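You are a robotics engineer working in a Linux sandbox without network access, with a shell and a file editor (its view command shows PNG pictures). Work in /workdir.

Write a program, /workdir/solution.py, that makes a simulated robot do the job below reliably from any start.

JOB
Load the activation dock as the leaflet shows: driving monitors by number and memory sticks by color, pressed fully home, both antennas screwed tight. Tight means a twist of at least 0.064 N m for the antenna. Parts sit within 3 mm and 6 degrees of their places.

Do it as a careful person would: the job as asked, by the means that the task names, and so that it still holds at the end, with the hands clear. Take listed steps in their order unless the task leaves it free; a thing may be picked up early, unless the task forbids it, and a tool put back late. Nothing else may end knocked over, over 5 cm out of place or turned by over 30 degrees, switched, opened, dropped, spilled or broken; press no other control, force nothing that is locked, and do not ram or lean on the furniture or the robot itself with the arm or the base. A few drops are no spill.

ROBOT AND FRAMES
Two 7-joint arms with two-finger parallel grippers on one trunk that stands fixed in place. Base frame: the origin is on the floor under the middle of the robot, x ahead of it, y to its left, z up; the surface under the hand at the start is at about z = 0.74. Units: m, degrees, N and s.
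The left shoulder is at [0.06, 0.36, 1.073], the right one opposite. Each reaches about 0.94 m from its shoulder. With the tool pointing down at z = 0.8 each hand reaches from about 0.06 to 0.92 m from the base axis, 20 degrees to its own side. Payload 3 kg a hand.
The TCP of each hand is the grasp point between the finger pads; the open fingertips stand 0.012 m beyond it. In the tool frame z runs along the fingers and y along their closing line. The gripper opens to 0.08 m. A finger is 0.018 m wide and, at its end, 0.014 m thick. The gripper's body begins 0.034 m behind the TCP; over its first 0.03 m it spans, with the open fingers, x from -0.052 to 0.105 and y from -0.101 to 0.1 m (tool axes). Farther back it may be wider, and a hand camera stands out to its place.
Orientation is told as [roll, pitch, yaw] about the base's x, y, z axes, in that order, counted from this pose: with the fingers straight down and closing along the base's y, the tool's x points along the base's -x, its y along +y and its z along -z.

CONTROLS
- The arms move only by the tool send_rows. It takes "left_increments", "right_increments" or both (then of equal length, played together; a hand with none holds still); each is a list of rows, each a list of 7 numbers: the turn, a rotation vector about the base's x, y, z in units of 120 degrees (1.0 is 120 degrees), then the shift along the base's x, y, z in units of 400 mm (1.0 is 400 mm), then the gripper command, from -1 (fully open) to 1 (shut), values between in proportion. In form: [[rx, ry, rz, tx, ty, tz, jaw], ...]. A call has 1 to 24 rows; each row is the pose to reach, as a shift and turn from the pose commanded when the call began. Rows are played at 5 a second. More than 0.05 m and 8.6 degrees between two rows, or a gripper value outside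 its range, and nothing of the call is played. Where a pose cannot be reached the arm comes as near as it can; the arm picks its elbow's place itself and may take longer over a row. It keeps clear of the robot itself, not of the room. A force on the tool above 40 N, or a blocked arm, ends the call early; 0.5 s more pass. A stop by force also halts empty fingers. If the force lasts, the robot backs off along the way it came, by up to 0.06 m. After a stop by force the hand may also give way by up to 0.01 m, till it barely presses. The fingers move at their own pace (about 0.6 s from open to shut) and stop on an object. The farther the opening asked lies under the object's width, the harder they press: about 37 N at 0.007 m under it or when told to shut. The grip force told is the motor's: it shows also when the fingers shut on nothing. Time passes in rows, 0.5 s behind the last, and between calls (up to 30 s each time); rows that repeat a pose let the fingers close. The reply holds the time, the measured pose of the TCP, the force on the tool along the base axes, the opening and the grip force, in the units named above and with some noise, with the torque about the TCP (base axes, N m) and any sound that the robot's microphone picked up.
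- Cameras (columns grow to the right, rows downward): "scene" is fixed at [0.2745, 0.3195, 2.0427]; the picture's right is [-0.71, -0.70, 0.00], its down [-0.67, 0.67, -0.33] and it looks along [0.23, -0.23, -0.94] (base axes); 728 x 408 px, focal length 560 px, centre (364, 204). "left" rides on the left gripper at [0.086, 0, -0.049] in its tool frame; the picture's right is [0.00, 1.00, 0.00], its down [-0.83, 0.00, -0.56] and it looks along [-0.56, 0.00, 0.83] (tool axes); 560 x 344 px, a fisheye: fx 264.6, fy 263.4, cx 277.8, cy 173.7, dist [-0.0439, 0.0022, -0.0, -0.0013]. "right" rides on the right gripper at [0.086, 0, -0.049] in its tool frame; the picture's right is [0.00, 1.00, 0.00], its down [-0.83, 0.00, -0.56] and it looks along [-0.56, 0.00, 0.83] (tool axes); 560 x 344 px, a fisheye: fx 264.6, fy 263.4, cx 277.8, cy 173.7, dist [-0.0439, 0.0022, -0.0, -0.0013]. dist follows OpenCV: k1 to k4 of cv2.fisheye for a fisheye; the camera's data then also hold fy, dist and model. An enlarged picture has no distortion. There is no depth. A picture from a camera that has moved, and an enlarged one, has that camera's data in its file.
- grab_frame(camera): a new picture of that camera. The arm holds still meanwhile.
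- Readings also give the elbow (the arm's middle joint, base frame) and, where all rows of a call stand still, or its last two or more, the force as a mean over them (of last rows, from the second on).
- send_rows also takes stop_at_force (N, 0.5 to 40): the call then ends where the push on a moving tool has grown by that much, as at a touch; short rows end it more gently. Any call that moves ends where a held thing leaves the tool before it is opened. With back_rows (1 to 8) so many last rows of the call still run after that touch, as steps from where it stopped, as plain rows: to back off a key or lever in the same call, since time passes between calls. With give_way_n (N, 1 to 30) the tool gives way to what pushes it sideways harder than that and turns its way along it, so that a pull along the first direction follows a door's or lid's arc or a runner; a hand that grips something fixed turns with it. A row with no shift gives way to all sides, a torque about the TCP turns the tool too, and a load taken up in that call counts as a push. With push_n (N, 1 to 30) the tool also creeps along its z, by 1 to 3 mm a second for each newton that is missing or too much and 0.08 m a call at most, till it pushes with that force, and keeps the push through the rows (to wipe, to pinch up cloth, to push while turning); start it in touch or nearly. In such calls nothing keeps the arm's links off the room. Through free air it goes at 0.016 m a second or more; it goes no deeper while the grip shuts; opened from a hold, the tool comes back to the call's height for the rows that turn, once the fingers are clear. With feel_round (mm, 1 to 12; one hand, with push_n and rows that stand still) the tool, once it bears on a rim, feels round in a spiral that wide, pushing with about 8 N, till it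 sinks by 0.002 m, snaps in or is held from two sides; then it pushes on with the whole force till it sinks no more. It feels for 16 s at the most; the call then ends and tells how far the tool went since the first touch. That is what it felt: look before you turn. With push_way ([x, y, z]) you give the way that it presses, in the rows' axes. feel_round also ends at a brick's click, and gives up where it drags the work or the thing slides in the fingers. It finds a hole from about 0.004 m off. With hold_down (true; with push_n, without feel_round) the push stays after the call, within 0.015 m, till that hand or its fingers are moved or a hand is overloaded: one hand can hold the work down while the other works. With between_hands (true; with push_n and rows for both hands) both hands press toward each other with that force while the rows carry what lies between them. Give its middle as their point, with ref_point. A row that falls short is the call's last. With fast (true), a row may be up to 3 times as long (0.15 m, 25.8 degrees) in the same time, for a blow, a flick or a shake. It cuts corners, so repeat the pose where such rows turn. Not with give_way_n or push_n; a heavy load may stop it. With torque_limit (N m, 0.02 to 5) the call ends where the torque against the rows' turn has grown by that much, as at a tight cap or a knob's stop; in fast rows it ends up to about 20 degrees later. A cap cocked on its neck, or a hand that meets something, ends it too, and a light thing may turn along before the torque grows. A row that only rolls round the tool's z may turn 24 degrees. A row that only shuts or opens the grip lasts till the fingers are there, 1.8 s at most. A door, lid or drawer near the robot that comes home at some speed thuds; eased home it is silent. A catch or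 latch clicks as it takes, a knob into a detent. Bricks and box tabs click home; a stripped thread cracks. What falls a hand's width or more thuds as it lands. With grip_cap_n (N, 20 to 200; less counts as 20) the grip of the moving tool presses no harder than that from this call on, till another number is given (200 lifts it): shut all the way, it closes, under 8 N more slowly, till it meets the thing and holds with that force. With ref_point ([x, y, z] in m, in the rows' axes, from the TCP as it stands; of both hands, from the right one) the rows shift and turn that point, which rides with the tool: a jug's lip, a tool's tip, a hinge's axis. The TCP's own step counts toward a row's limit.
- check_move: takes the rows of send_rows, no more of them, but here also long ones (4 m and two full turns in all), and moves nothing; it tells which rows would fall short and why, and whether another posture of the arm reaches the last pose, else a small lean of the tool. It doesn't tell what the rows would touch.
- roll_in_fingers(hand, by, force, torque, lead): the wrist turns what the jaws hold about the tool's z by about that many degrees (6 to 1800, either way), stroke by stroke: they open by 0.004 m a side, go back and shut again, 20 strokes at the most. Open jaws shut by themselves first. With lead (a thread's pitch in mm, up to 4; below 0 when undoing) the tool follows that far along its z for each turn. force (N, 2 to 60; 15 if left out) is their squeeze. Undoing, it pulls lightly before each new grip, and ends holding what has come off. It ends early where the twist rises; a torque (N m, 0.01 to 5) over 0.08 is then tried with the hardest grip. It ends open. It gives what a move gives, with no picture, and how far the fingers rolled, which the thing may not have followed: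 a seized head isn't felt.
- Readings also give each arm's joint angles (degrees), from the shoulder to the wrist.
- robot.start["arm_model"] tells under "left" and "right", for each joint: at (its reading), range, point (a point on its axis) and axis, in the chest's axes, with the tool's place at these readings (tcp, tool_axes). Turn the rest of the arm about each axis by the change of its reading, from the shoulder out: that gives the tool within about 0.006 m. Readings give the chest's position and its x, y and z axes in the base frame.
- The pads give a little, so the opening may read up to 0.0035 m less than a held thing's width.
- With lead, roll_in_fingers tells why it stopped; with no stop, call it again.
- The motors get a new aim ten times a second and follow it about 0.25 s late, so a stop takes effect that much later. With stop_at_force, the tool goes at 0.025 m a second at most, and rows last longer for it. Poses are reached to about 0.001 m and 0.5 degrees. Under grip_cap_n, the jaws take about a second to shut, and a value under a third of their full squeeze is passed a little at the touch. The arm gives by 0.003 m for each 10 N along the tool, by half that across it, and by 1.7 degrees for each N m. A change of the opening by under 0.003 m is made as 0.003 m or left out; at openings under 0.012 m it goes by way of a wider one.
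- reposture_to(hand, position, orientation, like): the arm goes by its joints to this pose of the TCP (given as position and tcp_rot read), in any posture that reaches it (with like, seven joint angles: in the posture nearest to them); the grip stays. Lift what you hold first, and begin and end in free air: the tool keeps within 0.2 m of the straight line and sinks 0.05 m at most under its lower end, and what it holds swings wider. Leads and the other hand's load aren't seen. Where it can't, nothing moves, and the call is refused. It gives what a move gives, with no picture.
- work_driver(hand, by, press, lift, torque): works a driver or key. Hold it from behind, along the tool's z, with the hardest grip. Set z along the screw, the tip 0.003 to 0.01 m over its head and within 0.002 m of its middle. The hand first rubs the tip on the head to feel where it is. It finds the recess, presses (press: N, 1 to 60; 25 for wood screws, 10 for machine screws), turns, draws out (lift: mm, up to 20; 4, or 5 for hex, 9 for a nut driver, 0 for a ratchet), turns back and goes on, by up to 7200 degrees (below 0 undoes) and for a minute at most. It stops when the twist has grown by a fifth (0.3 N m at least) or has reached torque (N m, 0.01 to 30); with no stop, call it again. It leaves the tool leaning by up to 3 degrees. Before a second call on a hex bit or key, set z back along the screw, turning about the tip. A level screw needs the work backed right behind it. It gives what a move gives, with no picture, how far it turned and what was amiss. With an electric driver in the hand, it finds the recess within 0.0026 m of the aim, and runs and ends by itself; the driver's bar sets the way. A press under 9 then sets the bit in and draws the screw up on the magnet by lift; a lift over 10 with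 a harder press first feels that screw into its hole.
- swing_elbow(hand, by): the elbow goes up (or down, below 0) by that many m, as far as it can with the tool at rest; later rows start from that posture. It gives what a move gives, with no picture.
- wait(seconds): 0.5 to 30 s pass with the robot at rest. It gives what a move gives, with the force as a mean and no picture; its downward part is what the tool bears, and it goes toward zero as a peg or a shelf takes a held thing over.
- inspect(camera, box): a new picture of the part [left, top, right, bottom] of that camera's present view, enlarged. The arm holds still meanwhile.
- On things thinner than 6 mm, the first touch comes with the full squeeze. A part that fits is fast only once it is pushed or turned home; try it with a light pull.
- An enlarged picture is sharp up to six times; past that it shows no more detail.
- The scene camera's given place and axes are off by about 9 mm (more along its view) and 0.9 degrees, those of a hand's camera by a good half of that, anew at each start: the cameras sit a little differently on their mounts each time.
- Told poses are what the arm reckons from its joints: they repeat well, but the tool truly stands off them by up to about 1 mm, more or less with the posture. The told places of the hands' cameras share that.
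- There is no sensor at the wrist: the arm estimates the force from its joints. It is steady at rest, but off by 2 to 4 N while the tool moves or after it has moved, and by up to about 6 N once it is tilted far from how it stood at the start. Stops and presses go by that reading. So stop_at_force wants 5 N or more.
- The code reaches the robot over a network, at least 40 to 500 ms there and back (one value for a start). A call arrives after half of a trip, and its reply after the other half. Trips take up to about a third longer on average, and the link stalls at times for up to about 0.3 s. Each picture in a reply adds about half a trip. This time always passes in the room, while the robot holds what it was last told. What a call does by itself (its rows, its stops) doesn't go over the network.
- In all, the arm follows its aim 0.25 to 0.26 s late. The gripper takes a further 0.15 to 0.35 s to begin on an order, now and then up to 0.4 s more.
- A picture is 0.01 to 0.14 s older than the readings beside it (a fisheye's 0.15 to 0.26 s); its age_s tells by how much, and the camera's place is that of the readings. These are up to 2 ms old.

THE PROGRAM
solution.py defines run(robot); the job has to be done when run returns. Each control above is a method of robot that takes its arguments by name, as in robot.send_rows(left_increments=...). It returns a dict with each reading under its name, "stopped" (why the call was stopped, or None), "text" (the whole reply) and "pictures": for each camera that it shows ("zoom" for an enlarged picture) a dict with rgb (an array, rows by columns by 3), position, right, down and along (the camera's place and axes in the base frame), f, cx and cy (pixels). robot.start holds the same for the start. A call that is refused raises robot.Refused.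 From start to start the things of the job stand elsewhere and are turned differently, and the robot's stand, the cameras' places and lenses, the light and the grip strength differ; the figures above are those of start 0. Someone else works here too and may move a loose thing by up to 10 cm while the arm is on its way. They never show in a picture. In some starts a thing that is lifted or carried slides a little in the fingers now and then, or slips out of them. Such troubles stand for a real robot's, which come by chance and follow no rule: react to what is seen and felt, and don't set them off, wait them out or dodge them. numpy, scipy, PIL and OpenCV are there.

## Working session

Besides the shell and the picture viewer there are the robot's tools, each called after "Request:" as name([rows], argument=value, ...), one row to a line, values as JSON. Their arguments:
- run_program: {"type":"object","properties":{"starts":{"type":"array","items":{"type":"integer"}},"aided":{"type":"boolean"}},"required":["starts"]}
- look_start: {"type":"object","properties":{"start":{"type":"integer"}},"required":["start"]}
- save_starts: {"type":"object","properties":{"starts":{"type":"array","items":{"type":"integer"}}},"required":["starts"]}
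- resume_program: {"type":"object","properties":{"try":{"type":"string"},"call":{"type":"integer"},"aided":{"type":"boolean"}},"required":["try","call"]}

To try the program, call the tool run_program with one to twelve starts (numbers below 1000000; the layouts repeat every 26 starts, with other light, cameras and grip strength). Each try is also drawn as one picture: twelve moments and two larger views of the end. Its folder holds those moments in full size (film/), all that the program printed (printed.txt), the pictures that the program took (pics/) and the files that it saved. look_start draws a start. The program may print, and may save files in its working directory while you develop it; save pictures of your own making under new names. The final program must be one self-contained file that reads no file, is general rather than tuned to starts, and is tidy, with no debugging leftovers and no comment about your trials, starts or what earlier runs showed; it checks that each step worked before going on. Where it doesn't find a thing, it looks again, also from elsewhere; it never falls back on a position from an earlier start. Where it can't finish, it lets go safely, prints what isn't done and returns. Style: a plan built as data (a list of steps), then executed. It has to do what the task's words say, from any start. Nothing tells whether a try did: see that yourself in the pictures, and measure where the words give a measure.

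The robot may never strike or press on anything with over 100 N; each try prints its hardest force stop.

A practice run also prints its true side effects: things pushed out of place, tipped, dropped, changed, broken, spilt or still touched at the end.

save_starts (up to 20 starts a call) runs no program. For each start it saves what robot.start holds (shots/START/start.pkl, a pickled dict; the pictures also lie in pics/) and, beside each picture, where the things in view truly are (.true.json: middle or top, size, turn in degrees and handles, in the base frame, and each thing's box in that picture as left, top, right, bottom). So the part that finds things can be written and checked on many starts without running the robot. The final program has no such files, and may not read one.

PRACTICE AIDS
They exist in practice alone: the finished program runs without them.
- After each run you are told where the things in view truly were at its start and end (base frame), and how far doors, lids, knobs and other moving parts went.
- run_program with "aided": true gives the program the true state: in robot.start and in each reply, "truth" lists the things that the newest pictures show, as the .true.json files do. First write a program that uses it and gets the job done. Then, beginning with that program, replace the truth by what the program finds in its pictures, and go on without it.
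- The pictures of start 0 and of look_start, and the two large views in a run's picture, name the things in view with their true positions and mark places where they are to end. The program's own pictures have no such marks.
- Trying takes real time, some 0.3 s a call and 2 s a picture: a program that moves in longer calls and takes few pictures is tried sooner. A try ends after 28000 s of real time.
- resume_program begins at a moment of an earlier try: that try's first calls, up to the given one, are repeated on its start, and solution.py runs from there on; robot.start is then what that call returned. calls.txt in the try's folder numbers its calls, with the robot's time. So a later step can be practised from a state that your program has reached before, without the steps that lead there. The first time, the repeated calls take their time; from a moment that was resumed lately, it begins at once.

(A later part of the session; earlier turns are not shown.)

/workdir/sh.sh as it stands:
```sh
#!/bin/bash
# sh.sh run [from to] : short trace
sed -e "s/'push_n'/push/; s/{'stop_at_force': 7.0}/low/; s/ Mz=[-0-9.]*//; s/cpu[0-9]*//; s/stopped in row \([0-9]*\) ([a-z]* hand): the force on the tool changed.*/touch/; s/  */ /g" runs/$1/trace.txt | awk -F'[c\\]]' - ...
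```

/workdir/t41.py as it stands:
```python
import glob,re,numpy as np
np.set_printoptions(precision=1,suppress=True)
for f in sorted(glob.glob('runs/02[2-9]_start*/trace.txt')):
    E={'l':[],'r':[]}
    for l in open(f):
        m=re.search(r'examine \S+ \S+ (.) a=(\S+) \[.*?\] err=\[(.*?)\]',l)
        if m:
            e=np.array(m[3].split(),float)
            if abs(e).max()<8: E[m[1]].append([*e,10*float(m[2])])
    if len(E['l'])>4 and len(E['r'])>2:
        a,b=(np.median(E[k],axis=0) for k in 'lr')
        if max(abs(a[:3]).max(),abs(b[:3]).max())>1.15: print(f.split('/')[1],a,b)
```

Request:
run_program(starts=[117,9029,9026,130,131,132,133,134,135,136,137,138], aided=true)

```text
start 117: the program ran to its end; ended at 1067 s after 496 calls; force stops 0; side effects: none; picture: runs/032_start117/film.png
truly, at the start (base frame, m): driving monitor middle [0.491, -0.202, 0.752], turned -15.0 degrees; driving monitor middle [0.812, 0.23, 0.752], turned -44.0 degrees; driving monitor middle [0.749, -0.285, 0.768], turned -109.0 degrees; driving monitor middle [0.477, 0.102, 0.76], turned -8.0 degrees; driving monitor middle [0.6, 0.232, 0.768], turned -93.0 degrees; driving monitor middle [0.688, -0.264, 0.768], turned -109.0 degrees; memory stick middle [0.636, -0.304, 0.773], turned -109.0 degrees; memory stick middle [0.568, 0.289, 0.773], turned -93.0 degrees; antenna middle [0.702, -0.327, 0.778], turned -109.0 degrees; antenna middle [0.638, 0.285, 0.778], turned -93.0 degrees; plug-in holder middle [0.602, 0.254, 0.75], turned -93.0 degrees; display sign middle [0.51, -0.495, 0.76], turned -96.0 degrees; plug-in holder middle [0.68, -0.284, 0.75], turned -109.0 degrees; umbrella canopy middle [0.66, -0.48, 0.768], turned -90.0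 degrees; leaflet middle [0.921, -0.074, 0.873], turned -84.0 degrees; foot ring middle [0.47, -0.635, 0.745], turned -90.0 degrees
truly, at the end (base frame, m): driving monitor middle [0.666, 0.065, 0.782], turned -90.0 degrees; driving monitor middle [0.666, -0.005, 0.782], turned -90.0 degrees; driving monitor middle [0.666, -0.075, 0.782], turned -90.0 degrees; driving monitor middle [0.6, 0.065, 0.782], turned -90.0 degrees; driving monitor middle [0.6, -0.005, 0.782], turned -90.0 degrees; driving monitor middle [0.6, -0.075, 0.782], turned -90.0 degrees; memory stick middle [0.6, 0.123, 0.787], turned -90.0 degrees; memory stick middle [0.6, -0.133, 0.787], turned -90.0 degrees; antenna middle [0.676, -0.133, 0.807], turned -87.0 degrees; antenna middle [0.676, 0.123, 0.807], turned -110.0 degrees; display sign middle [0.51, -0.495, 0.76], turned -96.0 degrees; foot ring middle [0.47, -0.635, 0.745], turned -90.0 degrees; umbrella canopy middle [0.66, -0.48, 0.768], turned -90.0 degrees; display base middle [0.62, -0.695, 0.759], turned -90.0 degrees; plug-in holder middle [0.602, 0.254, 0.75], turned -93.0 degrees; plug-in holder middle [0.68, -0.284, 0.75], turned -109.0 degrees
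The dock is loaded.

start 9029: the program ran to its end; ended at 1379 s after 662 calls; force stops 0; side effects: none; picture: runs/032_start9029/film.png
truly, at the start (base frame, m): driving monitor middle [0.619, 0.007, 0.752], turned 45.0 degrees; driving monitor middle [0.899, 0.272, 0.752], turned 172.0 degrees; driving monitor middle [0.861, -0.113, 0.752], turned 14.0 degrees; driving monitor middle [0.554, 0.137, 0.752], turned -5.0 degrees; driving monitor middle [0.691, 0.27, 0.768], turned -94.0 degrees; driving monitor middle [0.693, -0.201, 0.768], turned -106.0 degrees; memory stick middle [0.644, -0.244, 0.773], turned -106.0 degrees; memory stick middle [0.66, 0.327, 0.773], turned -94.0 degrees; antenna middle [0.712, -0.263, 0.778], turned -106.0 degrees; antenna middle [0.73, 0.323, 0.778], turned -94.0 degrees; plug-in holder middle [0.693, 0.292, 0.75], turned -94.0 degrees; plug-in holder middle [0.687, -0.222, 0.75], turned -106.0 degrees; display sign middle [0.61, -0.445, 0.76], turned -96.0 degrees; umbrella canopy middle [0.76, -0.43, 0.768], turned -90.0 degrees
truly, at the end (base frame, m): driving monitor middle [0.766, 0.115, 0.782], turned -90.0 degrees; driving monitor middle [0.766, 0.045, 0.782], turned -90.0 degrees; driving monitor middle [0.766, -0.025, 0.782], turned -90.0 degrees; driving monitor middle [0.7, 0.115, 0.782], turned -90.0 degrees; driving monitor middle [0.7, 0.045, 0.782], turned -90.0 degrees; driving monitor middle [0.7, -0.025, 0.782], turned -90.0 degrees; memory stick middle [0.7, 0.173, 0.787], turned -90.0 degrees; memory stick middle [0.7, -0.083, 0.787], turned -90.0 degrees; antenna middle [0.776, -0.083, 0.807], turned -81.0 degrees; antenna middle [0.776, 0.173, 0.807], turned -97.0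 degrees; foot ring middle [0.57, -0.585, 0.745], turned -90.0 degrees; display sign middle [0.61, -0.445, 0.76], turned -96.0 degrees; display base middle [0.72, -0.645, 0.759], turned -90.0 degrees; umbrella canopy middle [0.76, -0.43, 0.768], turned -90.0 degrees; plug-in holder middle [0.693, 0.292, 0.75], turned -93.0 degrees
the number on monitor 1 could not be read
the right arm stopped (stopped (right hand): the held thing left the tool; the commanded pose is now the measured one)
The dock is loaded.

start 9026: the program ran to its end; ended at 1377 s after 612 calls; force stops 0; side effects: none; picture: runs/032_start9026/film.png
truly, at the start (base frame, m): driving monitor middle [0.498, -0.025, 0.752], turned 76.0 degrees; driving monitor middle [0.773, 0.146, 0.752], turned -104.0 degrees; driving monitor middle [0.752, -0.123, 0.752], turned -108.0 degrees; driving monitor middle [0.448, 0.136, 0.752], turned -45.0 degrees; driving monitor middle [0.621, 0.208, 0.76], turned 1.0 degrees; driving monitor middle [0.578, -0.192, 0.768], turned -98.0 degrees; memory stick middle [0.535, -0.241, 0.773], turned -98.0 degrees; memory stick middle [0.596, 0.322, 0.773], turned -86.0 degrees; antenna middle [0.605, -0.251, 0.778], turned -98.0 degrees; antenna middle [0.666, 0.327, 0.778], turned -86.0 degrees; plug-in holder middle [0.634, 0.292, 0.75], turned -86.0 degrees; umbrella canopy middle [0.66, -0.43, 0.768], turned -90.0 degrees; display sign middle [0.51, -0.445, 0.76], turned -96.0 degrees; plug-in holder middle [0.575, -0.213, 0.75], turned -98.0 degrees; leaflet middle [0.925, 0.064, 0.873], turned -93.0 degrees; foot ring middle [0.47, -0.585, 0.745], turned -90.0 degrees
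truly, at the end (base frame, m): driving monitor middle [0.666, 0.115, 0.782], turned -90.0 degrees; driving monitor middle [0.666, 0.045, 0.782], turned -90.0 degrees; driving monitor middle [0.666, -0.025, 0.782], turned -90.0 degrees; driving monitor middle [0.6, 0.115, 0.782], turned -90.0 degrees; driving monitor middle [0.6, 0.045, 0.782], turned -90.0 degrees; driving monitor middle [0.6, -0.025, 0.782], turned -90.0 degrees; memory stick middle [0.6, 0.173, 0.787], turned -90.0 degrees; memory stick middle [0.6, -0.083, 0.787], turned -90.0 degrees; antenna middle [0.676, -0.083, 0.807], turned -84.0 degrees; antenna middle [0.676, 0.173, 0.807], turned -105.0 degrees; display sign middle [0.51, -0.445, 0.76], turned -96.0 degrees; foot ring middle [0.47, -0.585, 0.745], turned -90.0 degrees; umbrella canopy middle [0.66, -0.43, 0.768], turned -90.0 degrees; display base middle [0.62, -0.645, 0.759], turned -90.0 degrees; plug-in holder middle [0.634, 0.292, 0.75], turned -86.0 degrees; plug-in holder middle [0.575, -0.213, 0.75], turned -98.0 degrees
The dock is loaded.

start 130: the program ran to its end; ended at 1829 s after 789 calls; force stops 0; side effects: none; picture: runs/032_start130/film.png
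truly, at the start (base frame, m): driving monitor middle [0.519, -0.167, 0.768], turned -64.0 degrees; driving monitor middle [0.798, 0.289, 0.752], turned 58.0 degrees; driving monitor middle [0.783, -0.124, 0.752], turned -27.0 degrees; driving monitor middle [0.491, 0.158, 0.752], turned -8.0 degrees; driving monitor middle [0.632, 0.324, 0.768], turned -84.0 degrees; driving monitor middle [0.578, -0.139, 0.768], turned -64.0 degrees; memory stick middle [0.57, -0.204, 0.773], turned -64.0 degrees; memory stick middle [0.591, 0.375, 0.773], turned -84.0 degrees; antenna middle [0.633, -0.173, 0.778], turned -64.0 degrees; antenna middle [0.66, 0.383, 0.778], turned -84.0 degrees; plug-in holder middle [0.587, -0.159, 0.75], turned -64.0 degrees; plug-in holder middle [0.629, 0.346, 0.75], turned -84.0 degrees; display sign middle [0.56, -0.395, 0.76], turned -96.0 degrees; umbrella canopy middle [0.71, -0.38, 0.768], turned -90.0 degrees; leaflet middle [0.967, 0.132, 0.873], turned -86.0 degrees
truly, at the end (base frame, m): driving monitor middle [0.716, 0.165, 0.782], turned -90.0 degrees; driving monitor middle [0.716, 0.095, 0.782], turned -90.0 degrees; driving monitor middle [0.716, 0.025, 0.782], turned -90.0 degrees; driving monitor middle [0.65, 0.165, 0.782], turned -90.0 degrees; driving monitor middle [0.65, 0.095, 0.782], turned -90.0 degrees; driving monitor middle [0.65, 0.025, 0.782], turned -90.0 degrees; memory stick middle [0.65, 0.223, 0.787], turned -90.0 degrees; memory stick middle [0.65, -0.033, 0.787], turned -90.0 degrees; antenna middle [0.726, -0.033, 0.807], turned -51.0 degrees; antenna middle [0.726, 0.223, 0.807], turned -94.0 degrees; foot ring middle [0.52, -0.535, 0.745], turned -90.0 degrees; display sign middle [0.56, -0.395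, 0.76], turned -96.0 degrees; plug-in holder middle [0.629, 0.346, 0.75], turned -84.0 degrees; display base middle [0.67, -0.595, 0.759], turned -90.0 degrees; umbrella canopy middle [0.71, -0.38, 0.768], turned -90.0 degrees; display car middle [0.54, -0.805, 0.755], turned -82.0 degrees
the monitor 4 has moved
the monitor 4 is not where it was
a part slipped out of the left hand
a part slipped out of the left hand
a part slipped out of the left hand
The dock is loaded.

start 131: the program ran to its end; ended at 1439 s after 707 calls; force stops 0; side effects: none; picture: runs/032_start131/film.png
truly, at the start (base frame, m): driving monitor middle [0.622, -0.169, 0.752], turned -74.0 degrees; driving monitor middle [0.799, 0.162, 0.768], turned 88.0 degrees; driving monitor middle [0.757, -0.326, 0.752], turned 104.0 degrees; driving monitor middle [0.55, 0.073, 0.752], turned 15.0 degrees; driving monitor middle [0.734, 0.164, 0.768], turned -92.0 degrees; driving monitor middle [0.599, -0.275, 0.768], turned -98.0 degrees; memory stick middle [0.557, -0.325, 0.773], turned -98.0 degrees; memory stick middle [0.701, 0.221, 0.773], turned -92.0 degrees; antenna middle [0.626, -0.335, 0.778], turned -98.0 degrees; antenna middle [0.771, 0.218, 0.778], turned -92.0 degrees; plug-in holder middle [0.735, 0.186, 0.75], turned -92.0 degrees; plug-in holder middle [0.596, -0.297, 0.75], turned -98.0 degrees; display sign middle [0.61, -0.545, 0.76], turned -96.0 degrees; leaflet middle [0.971, 0.016, 0.873], turned -95.0 degrees
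truly, at the end (base frame, m): driving monitor middle [0.766, 0.015, 0.782], turned -90.0 degrees; driving monitor middle [0.766, -0.055, 0.782], turned -90.0 degrees; driving monitor middle [0.766, -0.125, 0.782], turned -90.0 degrees; driving monitor middle [0.7, 0.015, 0.782], turned -90.0 degrees; driving monitor middle [0.7, -0.055, 0.782], turned -90.0 degrees; driving monitor middle [0.7, -0.125, 0.782], turned -90.0 degrees; memory stick middle [0.7, 0.073, 0.787], turned -90.0 degrees; memory stick middle [0.7, -0.183, 0.787], turned -90.0 degrees; antenna middle [0.776, -0.183, 0.807], turned -73.0 degrees; antenna middle [0.776, 0.073, 0.807], turned -96.0 degrees; display sign middle [0.61, -0.545, 0.76], turned -96.0 degrees; foot ring middle [0.57, -0.685, 0.745], turned -90.0 degrees; plug-in holder middle [0.596, -0.297, 0.75], turned -98.0 degrees; umbrella canopy middle [0.76, -0.53, 0.768], turned -90.0 degrees
the monitor 1 is not where it was
a part slipped out of the left hand
the left arm finds no way there
a part slipped out of the right hand
The dock is loaded.

start 132: the program ran to its end; ended at 1480 s after 595 calls; force stops 0; side effects: none; picture: runs/032_start132/film.png
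truly, at the start (base frame, m): driving monitor middle [0.515, -0.037, 0.752], turned 107.0 degrees; driving monitor middle [0.791, 0.261, 0.768], turned 92.0 degrees; driving monitor middle [0.788, 0.033, 0.752], turned 72.0 degrees; driving monitor middle [0.58, 0.229, 0.752], turned 24.0 degrees; driving monitor middle [0.726, 0.259, 0.768], turned -88.0 degrees; driving monitor middle [0.643, -0.216, 0.768], turned -87.0 degrees; memory stick middle [0.611, -0.273, 0.773], turned -87.0 degrees; memory stick middle [0.688, 0.312, 0.773], turned -88.0 degrees; antenna middle [0.681, -0.269, 0.778], turned -87.0 degrees; antenna middle [0.758, 0.315, 0.778], turned -88.0 degrees; plug-in holder middle [0.725, 0.281, 0.75], turned -88.0 degrees; plug-in holder middle [0.645, -0.238, 0.75], turned -87.0 degrees; display sign middle [0.56, -0.445, 0.76], turned -96.0 degrees; leaflet middle [0.94, 0.072, 0.873], turned -92.0 degrees; umbrella canopy middle [0.71, -0.43, 0.768], turned -90.0 degrees
truly, at the end (base frame, m): driving monitor middle [0.716, 0.115, 0.782], turned -90.0 degrees; driving monitor middle [0.716, 0.045, 0.782], turned -90.0 degrees; driving monitor middle [0.716, -0.025, 0.782], turned -90.0 degrees; driving monitor middle [0.65, 0.115, 0.782], turned -90.0 degrees; driving monitor middle [0.65, 0.045, 0.782], turned -90.0 degrees; driving monitor middle [0.65, -0.025, 0.782], turned -90.0 degrees; memory stick middle [0.65, 0.173, 0.787], turned -90.0 degrees; memory stick middle [0.65, -0.083, 0.787], turned -90.0 degrees; antenna middle [0.726, -0.083, 0.807], turned -60.0 degrees; antenna middle [0.726, 0.173, 0.807], turned -92.0 degrees; display sign middle [0.56, -0.445, 0.76], turned -96.0 degrees; foot ring middle [0.52, -0.585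, 0.745], turned -90.0 degrees; umbrella canopy middle [0.71, -0.43, 0.768], turned -90.0 degrees; display base middle [0.67, -0.645, 0.759], turned -90.0 degrees; plug-in holder middle [0.644, -0.238, 0.75], turned -87.0 degrees
The dock is loaded.

start 133: the program ran to its end; ended at 2151 s after 1074 calls; force stops 0; side effects: none; picture: runs/032_start133/film.png
truly, at the start (base frame, m): driving monitor middle [0.649, -0.072, 0.752], turned -158.0 degrees; driving monitor middle [0.841, 0.273, 0.768], turned 86.0 degrees; driving monitor middle [0.88, -0.127, 0.752], turned -166.0 degrees; driving monitor middle [0.591, 0.263, 0.752], turned -43.0 degrees; driving monitor middle [0.776, 0.278, 0.768], turned -94.0 degrees; driving monitor middle [0.702, -0.187, 0.768], turned -119.0 degrees; memory stick middle [0.644, -0.218, 0.773], turned -119.0 degrees; memory stick middle [0.745, 0.335, 0.773], turned -94.0 degrees; antenna middle [0.705, -0.252, 0.778], turned -119.0 degrees; antenna middle [0.815, 0.33, 0.778], turned -94.0 degrees; plug-in holder middle [0.691, -0.206, 0.75], turned -119.0 degrees; display sign middle [0.66, -0.445, 0.76], turned -96.0 degrees; umbrella canopy middle [0.81, -0.43, 0.768], turned -90.0 degrees; foot ring middle [0.62, -0.585, 0.745], turned -90.0 degrees
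truly, at the end (base frame, m): driving monitor middle [0.816, 0.115, 0.782], turned -90.0 degrees; driving monitor middle [0.816, 0.045, 0.782], turned -90.0 degrees; driving monitor middle [0.816, -0.025, 0.782], turned -90.0 degrees; driving monitor middle [0.75, 0.115, 0.782], turned -90.0 degrees; driving monitor middle [0.75, 0.045, 0.782], turned -90.0 degrees; driving monitor middle [0.75, -0.025, 0.782], turned -90.0 degrees; memory stick middle [0.75, 0.173, 0.787], turned -90.0 degrees; memory stick middle [0.749, -0.083, 0.787], turned -90.0 degrees; antenna middle [0.826, -0.083, 0.807], turned -53.0 degrees; antenna middle [0.826, 0.173, 0.807], turned -108.0 degrees; foot ring middle [0.62, -0.585, 0.745], turned -90.0 degrees; display sign middle [0.66, -0.445, 0.76], turned -96.0 degrees
the monitor 1 is not where it was
The dock is loaded.

start 134: the program ran to its end; ended at 1474 s after 643 calls; force stops 0; side effects: none; picture: runs/032_start134/film.png
truly, at the start (base frame, m): driving monitor middle [0.498, -0.025, 0.752], turned 76.0 degrees; driving monitor middle [0.773, 0.146, 0.752], turned -104.0 degrees; driving monitor middle [0.752, -0.123, 0.752], turned -108.0 degrees; driving monitor middle [0.448, 0.136, 0.752], turned -45.0 degrees; driving monitor middle [0.621, 0.208, 0.76], turned 1.0 degrees; driving monitor middle [0.578, -0.192, 0.768], turned -98.0 degrees; memory stick middle [0.535, -0.241, 0.773], turned -98.0 degrees; memory stick middle [0.596, 0.322, 0.773], turned -86.0 degrees; antenna middle [0.605, -0.251, 0.778], turned -98.0 degrees; antenna middle [0.666, 0.327, 0.778], turned -86.0 degrees; plug-in holder middle [0.575, -0.213, 0.75], turned -98.0 degrees; display sign middle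 [0.51, -0.445, 0.76], turned -96.0 degrees; plug-in holder middle [0.634, 0.292, 0.75], turned -86.0 degrees; umbrella canopy middle [0.66, -0.43, 0.768], turned -90.0 degrees; foot ring middle [0.47, -0.585, 0.745], turned -90.0 degrees; leaflet middle [0.925, 0.064, 0.873], turned -93.0 degrees
truly, at the end (base frame, m): driving monitor middle [0.666, 0.115, 0.782], turned -90.0 degrees; driving monitor middle [0.666, 0.045, 0.782], turned -90.0 degrees; driving monitor middle [0.666, -0.025, 0.782], turned -90.0 degrees; driving monitor middle [0.6, 0.115, 0.782], turned -90.0 degrees; driving monitor middle [0.6, 0.045, 0.782], turned -90.0 degrees; driving monitor middle [0.6, -0.025, 0.782], turned -90.0 degrees; memory stick middle [0.6, 0.173, 0.787], turned -90.0 degrees; memory stick middle [0.6, -0.083, 0.787], turned -90.0 degrees; antenna middle [0.676, -0.083, 0.807], turned -86.0 degrees; antenna middle [0.676, 0.173, 0.807], turned -98.0 degrees; display sign middle [0.51, -0.445, 0.76], turned -96.0 degrees; foot ring middle [0.47, -0.585, 0.745], turned -90.0 degrees; umbrella canopy middle [0.66, -0.43, 0.768], turned -90.0 degrees; display base middle [0.62, -0.645, 0.759], turned -90.0 degrees; plug-in holder middle [0.633, 0.292, 0.75], turned -85.0 degrees; plug-in holder middle [0.575, -0.213, 0.75], turned -98.0 degrees
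The dock is loaded.

start 135: the program ran to its end; ended at 1645 s after 656 calls; force stops 0; side effects: none; picture: runs/032_start135/film.png
truly, at the start (base frame, m): driving monitor middle [0.484, -0.14, 0.752], turned 87.0 degrees; driving monitor middle [0.714, 0.273, 0.768], turned 64.0 degrees; driving monitor middle [0.75, -0.094, 0.752], turned -85.0 degrees; driving monitor middle [0.516, 0.336, 0.752], turned 83.0 degrees; driving monitor middle [0.655, 0.301, 0.768], turned -116.0 degrees; driving monitor middle [0.638, -0.094, 0.768], turned -86.0 degrees; memory stick middle [0.607, -0.152, 0.773], turned -86.0 degrees; memory stick middle [0.647, 0.366, 0.773], turned -116.0 degrees; antenna middle [0.677, -0.146, 0.778], turned -86.0 degrees; antenna middle [0.71, 0.335, 0.778], turned -116.0 degrees; display sign middle [0.51, -0.395, 0.76], turned -96.0 degrees; umbrella canopy middle [0.66, -0.38, 0.768], turned -90.0 degrees; plug-in holder middle [0.665, 0.321, 0.75], turned -116.0 degrees; plug-in holder middle [0.639, -0.116, 0.75], turned -86.0 degrees; leaflet middle [0.895, 0.078, 0.873], turned -87.0 degrees; foot ring middle [0.47, -0.535, 0.745], turned -90.0 degrees
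truly, at the end (base frame, m): driving monitor middle [0.666, 0.165, 0.782], turned -90.0 degrees; driving monitor middle [0.666, 0.095, 0.782], turned -90.0 degrees; driving monitor middle [0.666, 0.025, 0.783], turned -90.0 degrees; driving monitor middle [0.6, 0.165, 0.782], turned -90.0 degrees; driving monitor middle [0.6, 0.095, 0.782], turned -90.0 degrees; driving monitor middle [0.6, 0.025, 0.782], turned -90.0 degrees; memory stick middle [0.6, 0.223, 0.787], turned -90.0 degrees; memory stick middle [0.6, -0.033, 0.787], turned -90.0 degrees; antenna middle [0.676, -0.033, 0.807], turned -73.0 degrees; antenna middle [0.676, 0.223, 0.807], turned -123.0 degrees; foot ring middle [0.47, -0.535, 0.745], turned -90.0 degrees; display sign middle [0.51, -0.395, 0.76], turned -96.0 degrees; display base middle [0.62, -0.595, 0.759], turned -90.0 degrees; umbrella canopy middle [0.66, -0.38, 0.768], turned -90.0 degrees; plug-in holder middle [0.665, 0.321, 0.75], turned -116.0 degrees; display house middle [0.58, -0.77, 0.763], turned -75.0 degrees
a part slipped out of the left hand
a part slipped out of the right hand
The dock is loaded.

start 136: the program ran to its end; ended at 1203 s after 523 calls; force stops 0; side effects: none; picture: runs/032_start136/film.png
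truly, at the start (base frame, m): driving monitor middle [0.471, -0.105, 0.752], turned -76.0 degrees; driving monitor middle [0.797, 0.201, 0.752], turned -143.0 degrees; driving monitor middle [0.677, -0.126, 0.76], turned 0.0 degrees; driving monitor middle [0.501, 0.097, 0.752], turned 164.0 degrees; driving monitor middle [0.606, 0.276, 0.768], turned -96.0 degrees; driving monitor middle [0.607, -0.213, 0.768], turned -95.0 degrees; memory stick middle [0.568, -0.264, 0.773], turned -95.0 degrees; memory stick middle [0.577, 0.334, 0.773], turned -96.0 degrees; antenna middle [0.637, -0.27, 0.778], turned -95.0 degrees; antenna middle [0.647, 0.326, 0.778], turned -96.0 degrees; plug-in holder middle [0.608, 0.297, 0.75], turned -96.0 degrees; plug-in holder middle [0.605, -0.234, 0.75], turned -95.0 degrees; display sign middle [0.51, -0.445, 0.76], turned -96.0 degrees; leaflet middle [0.907, -0.063, 0.873], turned -87.0 degrees; umbrella canopy middle [0.66, -0.43, 0.768], turned -90.0 degrees
truly, at the end (base frame, m): driving monitor middle [0.666, 0.115, 0.782], turned -90.0 degrees; driving monitor middle [0.666, 0.045, 0.782], turned -90.0 degrees; driving monitor middle [0.666, -0.025, 0.782], turned -90.0 degrees; driving monitor middle [0.6, 0.115, 0.782], turned -90.0 degrees; driving monitor middle [0.6, 0.045, 0.782], turned -90.0 degrees; driving monitor middle [0.6, -0.025, 0.782], turned -90.0 degrees; memory stick middle [0.6, 0.173, 0.787], turned -90.0 degrees; memory stick middle [0.6, -0.083, 0.787], turned -91.0 degrees; antenna middle [0.676, -0.083, 0.807], turned -75.0 degrees; antenna middle [0.676, 0.173, 0.807], turned -105.0 degrees; display sign middle [0.51, -0.445, 0.76], turned -96.0 degrees; foot ring middle [0.47, -0.585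, 0.745], turned -90.0 degrees; umbrella canopy middle [0.66, -0.43, 0.768], turned -90.0 degrees; display base middle [0.62, -0.645, 0.759], turned -90.0 degrees; plug-in holder middle [0.608, 0.297, 0.75], turned -96.0 degrees; plug-in holder middle [0.605, -0.234, 0.75], turned -95.0 degrees
The dock is loaded.

start 137: the program ran to its end; ended at 1424 s after 687 calls; force stops 0; side effects: none; picture: runs/032_start137/film.png
truly, at the start (base frame, m): driving monitor middle [0.619, 0.007, 0.752], turned 45.0 degrees; driving monitor middle [0.899, 0.272, 0.752], turned 172.0 degrees; driving monitor middle [0.861, -0.113, 0.752], turned 14.0 degrees; driving monitor middle [0.554, 0.137, 0.752], turned -5.0 degrees; driving monitor middle [0.691, 0.27, 0.768], turned -94.0 degrees; driving monitor middle [0.693, -0.201, 0.768], turned -106.0 degrees; memory stick middle [0.644, -0.244, 0.773], turned -106.0 degrees; memory stick middle [0.66, 0.327, 0.773], turned -94.0 degrees; antenna middle [0.712, -0.263, 0.778], turned -106.0 degrees; antenna middle [0.73, 0.323, 0.778], turned -94.0 degrees; plug-in holder middle [0.693, 0.292, 0.75], turned -94.0 degrees; plug-in holder middle [0.687, -0.222, 0.75], turned -106.0 degrees; display sign middle [0.61, -0.445, 0.76], turned -96.0 degrees; umbrella canopy middle [0.76, -0.43, 0.768], turned -90.0 degrees
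truly, at the end (base frame, m): driving monitor middle [0.766, 0.115, 0.782], turned -90.0 degrees; driving monitor middle [0.766, 0.045, 0.782], turned -90.0 degrees; driving monitor middle [0.766, -0.025, 0.782], turned -90.0 degrees; driving monitor middle [0.7, 0.115, 0.782], turned -90.0 degrees; driving monitor middle [0.7, 0.045, 0.782], turned -90.0 degrees; driving monitor middle [0.7, -0.025, 0.782], turned -90.0 degrees; memory stick middle [0.7, 0.173, 0.787], turned -90.0 degrees; memory stick middle [0.7, -0.083, 0.787], turned -90.0 degrees; antenna middle [0.776, -0.083, 0.807], turned -79.0 degrees; antenna middle [0.776, 0.173, 0.807], turned -93.0 degrees; foot ring middle [0.57, -0.585, 0.745], turned -90.0 degrees; display sign middle [0.61, -0.445, 0.76], turned -96.0 degrees; display base middle [0.72, -0.645, 0.759], turned -90.0 degrees; umbrella canopy middle [0.76, -0.43, 0.768], turned -90.0 degrees; plug-in holder middle [0.693, 0.292, 0.75], turned -93.0 degrees
a part slipped out of the right hand
a part slipped out of the left hand
The dock is loaded.

start 138: the program ran to its end; ended at 1495 s after 632 calls; force stops 0; side effects: none; picture: runs/032_start138/film.png
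truly, at the start (base frame, m): driving monitor middle [0.521, 0.041, 0.752], turned -142.0 degrees; driving monitor middle [0.774, 0.346, 0.752], turned 78.0 degrees; driving monitor middle [0.807, 0.043, 0.752], turned 25.0 degrees; driving monitor middle [0.526, 0.165, 0.752], turned -99.0 degrees; driving monitor middle [0.626, 0.306, 0.768], turned -85.0 degrees; driving monitor middle [0.68, -0.118, 0.768], turned -88.0 degrees; memory stick middle [0.647, -0.174, 0.773], turned -88.0 degrees; memory stick middle [0.586, 0.358, 0.773], turned -85.0 degrees; antenna middle [0.717, -0.172, 0.778], turned -88.0 degrees; antenna middle [0.656, 0.364, 0.778], turned -85.0 degrees; plug-in holder middle [0.624, 0.328, 0.75], turned -85.0 degrees; display sign middle [0.56, -0.395, 0.76], turned -96.0 degrees; umbrella canopy middle [0.71, -0.38, 0.768], turned -90.0 degrees; plug-in holder middle [0.681, -0.14, 0.75], turned -88.0 degrees; foot ring middle [0.52, -0.535, 0.745], turned -90.0 degrees; leaflet middle [0.965, 0.171, 0.873], turned -89.0 degrees
truly, at the end (base frame, m): driving monitor middle [0.716, 0.165, 0.782], turned -90.0 degrees; driving monitor middle [0.716, 0.095, 0.782], turned -90.0 degrees; driving monitor middle [0.716, 0.025, 0.782], turned -90.0 degrees; driving monitor middle [0.65, 0.165, 0.782], turned -90.0 degrees; driving monitor middle [0.65, 0.095, 0.782], turned -90.0 degrees; driving monitor middle [0.65, 0.025, 0.782], turned -90.0 degrees; memory stick middle [0.65, 0.223, 0.787], turned -90.0 degrees; memory stick middle [0.65, -0.033, 0.787], turned -90.0 degrees; antenna middle [0.726, -0.033, 0.807], turned -73.0 degrees; antenna middle [0.726, 0.223, 0.807], turned -91.0 degrees; foot ring middle [0.52, -0.535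, 0.745], turned -90.0 degrees; display sign middle [0.56, -0.395, 0.76], turned -96.0 degrees; plug-in holder middle [0.624, 0.328, 0.75], turned -85.0 degrees; display base middle [0.67, -0.595, 0.759], turned -90.0 degrees; umbrella canopy middle [0.71, -0.38, 0.768], turned -90.0 degrees; display car middle [0.54, -0.805, 0.755], turned -82.0 degrees
the monitor 2 has moved
The dock is loaded.
```

```bash
cd /workdir; grep -n "monitor 3" runs/032_start135/trace.txt | cut -c1-200; python t41.py 2>/dev/null | tail -3; for d in runs/032_*; do echo $d snaps=$(grep -c "snap" $d/trace.txt) $(grep "stroke_poses" $d/trace.txt | sed 's/.*stroke_poses//; s/cpu.*//' | tr -s ' ' | tr '\n' ' ') rolls: $(grep " roll " $d/trace.txt | awk '{print $5}' | tr '\n' ' '); done
```

```text
2:[62 c37] survey fix4 monitor 1:[483, -139, 750]l90 monitor 2:[713, 274, 768]l1 monitor 3:[751, -94, 751]l88 monitor 4:[515, 337, 751]l87 monitor 5:[655, 302, 767]l0 monitor 6:[637, -94, 767]l1 ple s
9:[199 c82] survey fix4 monitor 1:[488, -116, 750]l89 monitor 2:[713, 274, 768]l1 monitor 3:[751, -94, 751]l88 monitor 4:[515, 337, 751]l87 monitor 5:[655, 302, 767]l0 monitor 6:[637, -94, 767]l1 ple 
34:[387 c164] examine monitor 3 l a=0.89 [750.3 -93.4 752.2] err=[0.3 0.6 0.2] tilt=90.0/90 misfit=[146.1 -29.8  90.1] cpu0
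39:[443 c182] examine monitor 3 r a=0.93 [462.8  55.8 752. ] err=[-0.2  0.8 -0. ] tilt=90.0/90 misfit=[205.  -30.   93.9] cpu0
44:[495 c205] examine monitor 3 l a=0.99 [463.   55.4 760.5] err=[0.  0.4 0.5] tilt=0.0/0 misfit=[204.7 -21.5  89.6] cpu0
55:[562 c238] examine monitor 3 r a=0.83 [665.3  25.8 782.7] err=[-0.7  0.8 -0.3] tilt=0.0/2 misfit=[0.4 0.7 0.4] cpu1
171:[1566 c625] examine monitor 3 r a=0.88 [665.2  25.7 782.9] err=[-0.8  0.7 -0.1] tilt=0.0/2 misfit=[0.4 0.9 0. ] cpu1
026_start94 [0.6 1.2 0.1 8.7] [-0.1  1.3  0.1  8.7]
026_start95 [ 0.3 -0.9  0.7  9.8] [ 0.2 -1.2  0.6  9.3]
029_start117 [ 0.9 -0.8  0.8  8.2] [ 0.9 -0.9 -3.4  7.8]
runs/032_start117 snaps=8 left 25 [32. 0. 0.] right 25 [160. 0. 0.] rolls: 1080.0 136.0 2.0 1070.0 136.0 2.0
runs/032_start130 snaps=8 left 25 [40. 0. 0.] left 25 [24. 0. 0.] rolls: 1070.0 136.0 2.0 1060.0 136.0 2.0
runs/032_start131 snaps=8 left 25 [32. 0. 0.] right 25 [152. 0. 0.] rolls: 1060.0 136.0 2.0 1060.0 136.0 2.0
runs/032_start132 snaps=8 left 25 [32. 0. 0.] right 25 [168. 0. 0.] rolls: 1070.0 136.0 2.0 1070.0 130.0 2.0
runs/032_start133 snaps=8 left 21 [64. -8. 0.] left 20 [64. -8. 0.] right 16 [ 80. -24. -0.] right 16 [ 80. -24. -0.] rolls:
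runs/032_start134 snaps=8 left 25 [32. 0. 0.] left 25 [16. 0. 0.] rolls: 1070.0 135.0 2.0 1060.0 136.0 2.0
runs/032_start135 snaps=8 left 25 [40. 0. 0.] right 25 [168. 0. 0.] rolls: 1080.0 136.0 2.0 1070.0 130.0 2.0
runs/032_start136 snaps=8 left 25 [32. 0. 0.] left 25 [16. 0. 0.] rolls: 1070.0 136.0 2.0 1060.0 148.0 2.0
runs/032_start137 snaps=8 left 25 [40. 0. 0.] right 25 [160. 0. 0.] rolls: 1070.0 136.0 2.0 1060.0 174.0 2.0
runs/032_start138 snaps=8 left 25 [40. 0. 0.] left 25 [24. 0. 0.] rolls: 1070.0 135.0 2.0 1060.0 136.0 2.0
runs/032_start9026 snaps=8 left 25 [32. 0. 0.] left 25 [16. 0. 0.] rolls: 1070.0 135.0 2.0 1060.0 136.0 2.0
runs/032_start9029 snaps=8 left 25 [40. 0. 0.] right 25 [160. 0. 0.] rolls: 1070.0 136.0 2.0 1060.0 175.0 1.0
```

```bash
cd /workdir; W=220 ./sh.sh 032_start135 205 240; grep -h "examine" runs/032_*/trace.txt | grep -E "misfit=\[ ?[0-2]\.[0-9] " | grep -oE "tilt=[0-9.]+/[0-9]+" | cut -d/ -f2 | sort | uniq -c
```

```text
[495 c205] examine monitor 3 l a=0.99 [463. 55.4 760.5] err=[0. 0.4 0.5] tilt=0.0/0 misfit=[204.7 -21.5 89.6] 
[495 c205] choose r c=0.2 w=24/38 pick=[179.6 0. ] place=[90. 0.] goal=[665.6 25.6 782. ] at=[-0. -0. 8.5] 
[501 c207] hop l p=[ 419.9 500.1 1020.2] ang=[ 0.2 -0.1 -0.1] F=[-0.4 -1.3 -0.2] w=79.9 dq [ 1. -0. -1. 0. -0. -0. 0.]
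[518 c216] r low p=[463.7 55.3 769.2] ang=[179.5 0. 0. ] F=[1.2 1.4 3.7] w=38.4 
[526 c220] grip a=1 d=[-0.3 -0. 0.2] [ 0. 0. -0.] w=24.1 err=[-0.9 0. 1.1] tilt=0.3/0 nominal err=[-0.9 -0.3 1.3] tilt=0.3/0
[526 c221] look_at_dock [-0.1 0. 0.1] 
[534 c226] r low p=[665.5 25.2 801.2] ang=[89.8 0. 0.1] F=[0.7 1.5 1.2] w=24.1 touch
[541 c227] r {push: 10, 'feel_round': 4} p=[665.3 24.6 795.9] ang=[90.1 -1.5 -0.5] F=[-0.1 1.9 2.4] w=24.1 stopped in row 10 (right hand): it sank and bears again, or is held fr 
[544 c228] r {push: 15} p=[665.4 24.6 795.9] ang=[90.1 -1.5 -0.4] F=[-4.6 -1.5 13.1] w=24.1 
[547 c229] r {push: 22} p=[665.1 24.4 792.1] ang=[90.1 -1.6 -0.6] F=[-5.6 -2.6 20.4] w=24.1 ['heard: snap']
[549 c231] ease rest=[1. 2. 0.] p=[665. 24.5 792.1] ang=[90.1 -1.6 -0.7] F=[4. 4.7 2.9] w=24.1 
[562 c238] examine monitor 3 r a=0.83 [665.3 25.8 782.7] err=[-0.7 0.8 -0.3] tilt=0.0/2 misfit=[0.4 0.7 0.4] 
    242 0
     16 1
      4 2
      2 3
```

```bash
cd /workdir; grep "examine" runs/032_*/trace.txt | grep -E "misfit=\[ ?[0-2]\.[0-9] " | grep -E "tilt=[0-9.]+/[123] " | cut -c1-170; grep -c "feel_round" runs/032_*/trace.txt | tr '\n' ' '
```

```text
runs/032_start117/trace.txt:[370 c205] examine monitor 4 r a=0.76 [600.9  65.3 782.1] err=[0.9 0.3 0.1] tilt=0.0/1 misfit=[0.8 0.1 0.1] cpu0
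runs/032_start117/trace.txt:[1012 c468] examine monitor 4 r a=0.94 [600.9  65.1 781.8] err=[ 0.9  0.1 -0.2] tilt=0.0/1 misfit=[ 0.7 -0.2  0.1] cpu1
runs/032_start131/trace.txt:[956 c553] examine pink stick r a=1.00 [ 698.8 -182.1  787.6] err=[-1.2  0.9  0.6] tilt=0.0/2 misfit=[1.3 0.6 0. ] cpu0
runs/032_start131/trace.txt:[1414 c696] examine pink stick r a=0.95 [ 699.1 -182.2  787.5] err=[-0.9  0.8  0.5] tilt=0.0/2 misfit=[1.1 0.5 0.8] cpu0
runs/032_start132/trace.txt:[712 c317] examine monitor 5 l a=0.96 [649.8  44.5 784.3] err=[-0.2 -0.5  1.3] tilt=0.0/1 misfit=[0.3 2.3 0.5] cpu0
runs/032_start132/trace.txt:[760 c339] examine monitor 5 r a=0.99 [649.5  45.1 782.1] err=[-0.5  0.1  0.1] tilt=0.0/1 misfit=[0.4 0.1 0.7] cpu0
runs/032_start132/trace.txt:[1418 c570] examine monitor 5 r a=0.81 [649.5  45.2 781.3] err=[-0.5  0.2 -0.7] tilt=0.0/1 misfit=[ 0.4 -0.7  0.3] cpu0
runs/032_start133/trace.txt:[976 c504] examine pink stick l a=0.93 [749.4 -81.9 787. ] err=[ 0.4  1.1 -0. ] tilt=0.0/3 misfit=[ 1.7 -0.   0.1] cpu0
runs/032_start133/trace.txt:[2058 c1037] examine monitor 3 l a=0.87 [815.9 -24.6 782.3] err=[-0.1  0.4  0.3] tilt=0.0/1 misfit=[0.7 0.3 0. ] cpu1
runs/032_start133/trace.txt:[2106 c1058] examine pink stick r a=1.00 [749.3 -82.2 787.2] err=[0.3 0.8 0.2] tilt=3.1/3 misfit=[1.5 0.2 3.1] cpu0
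runs/032_start135/trace.txt:[562 c238] examine monitor 3 r a=0.83 [665.3  25.8 782.7] err=[-0.7  0.8 -0.3] tilt=0.0/2 misfit=[0.4 0.7 0.4] cpu1
runs/032_start135/trace.txt:[926 c419] examine purple stick l a=1.00 [599.6 224.1 787.5] err=[-0.4  1.1  0.5] tilt=0.0/1 misfit=[0.5 0.5 0.2] cpu0
runs/032_start135/trace.txt:[1566 c625] examine monitor 3 r a=0.88 [665.2  25.7 782.9] err=[-0.8  0.7 -0.1] tilt=0.0/2 misfit=[0.4 0.9 0. ] cpu1
runs/032_start135/trace.txt:[1605 c641] examine purple stick r a=1.00 [599.6 224.9 787.6] err=[-0.4  1.9  0.6] tilt=0.0/1 misfit=[1.2 0.6 0.4] cpu0
runs/032_start136/trace.txt:[698 c371] examine pink stick l a=0.90 [600.4 -82.6 783.3] err=[ 0.4  0.4 -3.7] tilt=0.0/1 misfit=[ 0.5 -3.7  0.6] cpu0
runs/032_start136/trace.txt:[1178 c511] examine pink stick l a=1.00 [600.2 -83.1 786.7] err=[ 0.2 -0.1 -0.3] tilt=0.0/1 misfit=[ 0.3 -0.3  0.4] cpu0
runs/032_start137/trace.txt:[357 c191] examine monitor 2 l a=0.87 [765.8  44.6 782.9] err=[-0.2 -0.4  0.9] tilt=0.0/1 misfit=[0.5 0.9 0.3] cpu1
runs/032_start137/trace.txt:[1348 c646] examine monitor 2 l a=0.96 [765.8  44.5 783.2] err=[-0.2 -0.5  1.2] tilt=0.0/1 misfit=[0.6 1.2 0. ] cpu1
runs/032_start138/trace.txt:[909 c437] examine purple stick l a=0.85 [649.8 223.1 786.8] err=[-0.2  0.1 -0.2] tilt=0.0/1 misfit=[ 0.3 -0.2  0.6] cpu0
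runs/032_start138/trace.txt:[1451 c612] examine purple stick l a=1.00 [649.4 223.  787.2] err=[-0.6  0.   0.2] tilt=0.0/1 misfit=[0.7 0.2 0.2] cpu0
runs/032_start9026/trace.txt:[710 c350] examine monitor 5 l a=0.80 [600.2  45.  782.7] err=[0.2 0.  0.7] tilt=0.0/1 misfit=[0.1 0.7 0. ] cpu1
runs/032_start9026/trace.txt:[1330 c588] examine monitor 5 l a=0.83 [600.2  44.8 782.9] err=[ 0.2 -0.2  0.9] tilt=0.0/1 misfit=[0.3 0.9 0.6] cpu0
runs/032_start117/trace.txt:2 runs/032_start130/trace.txt:0 runs/032_start131/trace.txt:2 runs/032_start132/trace.txt:1 runs/032_start133/trace.txt:2 runs/032_start134/trace.txt:0 runs/032_start135/trace.txt:4 runs/032_start136/trace.txt:2 runs/032_start137/trace.txt:0 runs/032_start138/trace.txt:0 runs/032_start9026/trace.txt:3 runs/032_start9029/trace.txt:1 
```

```bash
cd /workdir; W=220 ./sh.sh 032_start132 298 340; W=220 ./sh.sh 032_start133 485 505;  W=220 ./sh.sh 032_start131 535 554
```

```text
[670 c300] l low p=[725.6 257.6 776.9] ang=[-87.1 -0.2 0.2] F=[-0.7 0.4 1.2] w=38.5 
[676 c304] grip a=1 d=[ 0.3 -0.1 0.4] [ 0. -0. -0.] w=24.1 err=[-0.7 -1. -0.4] tilt=0.1/0 nominal err=[-0.6 -1.3 -0. ] tilt=0.1/0
[676 c305] look_at_dock [-0.3 -0.2 0.1] 
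[684 c309] l low p=[649.8 44.6 801.5] ang=[-89.8 -0.2 -0.1] F=[ 1. -3. -0.3] w=24.1 touch
[698 c310] l {push: 10, 'feel_round': 4} p=[650.1 43.7 792.8] ang=[-89.4 0.2 -0.2] F=[-0.9 0.6 1. ] w=24.1 stopped in row 10 (left hand): it sank and bears again, or is held fro ['heard: snap']
[698 c310] ease rest=[-0.7 0.6 -1.2] p=[650.1 43.7 792.8] ang=[-89.4 0.2 -0.2] F=[-0.9 0.6 1. ] w=24.1 
[712 c317] examine monitor 5 l a=0.96 [649.8 44.5 784.3] err=[-0.2 -0.5 1.3] tilt=0.0/1 misfit=[0.3 2.3 0.5] 
[730 c324] r low p=[649.5 44.6 815.6] ang=[135. 0.3 0.1] F=[-0.1 1.3 1.1] w=0.0 touch
[733 c325] r {push: 15} p=[649.8 45. 814.5] ang=[135. 0.3 0.2] F=[-4.9 -2.9 14.2] w=0.0 
[736 c326] r {push: 22} p=[649.4 44.7 814.2] ang=[135. 0.2 -0.3] F=[-6.8 -4.2 22.2] w=0.0 
[739 c327] r {push: 30} p=[649.4 44.7 814.2] ang=[135. 0.3 -0.5] F=[-5. -4.7 31.3] w=0.0 
[742 c328] r {push: 30} p=[649.4 44.7 814.2] ang=[135. 0.3 -0.6] F=[-2.2 -2.3 30.1] w=0.0 
[744 c329] r {} p=[649.3 44.7 814.2] ang=[135. 0.4 -0.7] F=[-1.1 -1.4 33. ] w=0.0 
[746 c330] r {} p=[649.3 44.7 814.2] ang=[135. 0.4 -0.7] F=[-2. -1.7 34.7] w=0.0 
[747 c331] r {} p=[648.6 44.5 814.2] ang=[135. 0.5 -0.8] F=[ 7.5 4.7 13.2] w=0.0 
[749 c333] ease rest=[ 0.7 -0.8 0.6] p=[647.2 44.2 814.7] ang=[135. 0.4 -0.4] F=[2.4 1. 2.9] w=0.0 
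[760 c339] examine monitor 5 r a=0.99 [649.5 45.1 782.1] err=[-0.5 0.1 0.1] tilt=0.0/1 misfit=[0.4 0.1 0.7] 
[928 c485] l low p=[751.5 -79.1 809.8] ang=[90. 24. -0.] F=[ 1.2 -0.4 0.8] w=9.1 touch
[935 c486] l {push: 10, 'feel_round': 4} p=[748.7 -78.9 802.9] ang=[89.1 24.9 -2.2] F=[1.8 0.2 1.1] w=9.1 stopped in row 10 (left hand): it sank and bears again, or is held fro 
[938 c487] l {push: 15} p=[749.5 -78.9 802.8] ang=[89.2 25. -2.2] F=[-5.1 3.5 15.5] w=9.1 
[940 c488] l {push: 22} p=[749.4 -79.1 798.6] ang=[89.1 25. -2.4] F=[-5.3 3.2 22.4] w=9.1 ['heard: snap']
[942 c490] ease rest=[ 0.5 1. -0.4] p=[749.1 -79.1 798.6] ang=[89.1 25. -2.5] F=[ 3.4 -1.1 3.1] w=9.1 
[953 c494] hop l p=[712.6 -82.8 899.6] ang=[179.8 28. 0. ] F=[-0.5 0.4 0.7] w=25.0 dq [-1. 0. 1. 0. -1. 0. 0.]
[962 c499] examine pink stick l a=0.91 [748.6 -80.9 788.4] err=[-0.4 2.1 1.4] tilt=0.0/3 misfit=[3. 1.4 0.5] 
[976 c504] examine pink stick l a=0.93 [749.4 -81.9 787. ] err=[ 0.4 1.1 -0. ] tilt=0.0/3 misfit=[ 1.7 -0. 0.1] 
[926 c539] l low p=[ 700. -179.5 814.9] ang=[89.5 31.7 -0.3] F=[ 0.9 1.3 -1.1] w=9.0 touch
[933 c540] l {push: 10, 'feel_round': 4} p=[ 698.8 -178.4 809.3] ang=[89.3 32.7 -1.2] F=[ 0.1 -1. -1.4] w=9.0 stopped in row 10 (left hand): it sank and bears again, or is held fro 
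[936 c541] l {push: 15} p=[ 699.3 -178.1 805. ] ang=[89.3 32.8 -1.3] F=[-2.6 -0.2 14.5] w=9.0 ['heard: snap']
[937 c543] ease rest=[ 0. -0.8 -0.3] p=[ 699.2 -178.2 805. ] ang=[89.3 32.7 -1.3] F=[ 1.5 -1. 2.9] w=9.0 
[955 c551] hop r p=[ 702.2 -184.9 899.9] ang=[139.8 -12.1 -0.2] F=[0. 2.1 0.6] w=79.9 dq [ 0. 0. -0. 0. 0. -0. -0.]
[956 c553] examine pink stick r a=1.00 [ 698.8 -182.1 787.6] err=[-1.2 0.9 0.6] tilt=0.0/2 misfit=[1.3 0.6 0. ] 
```

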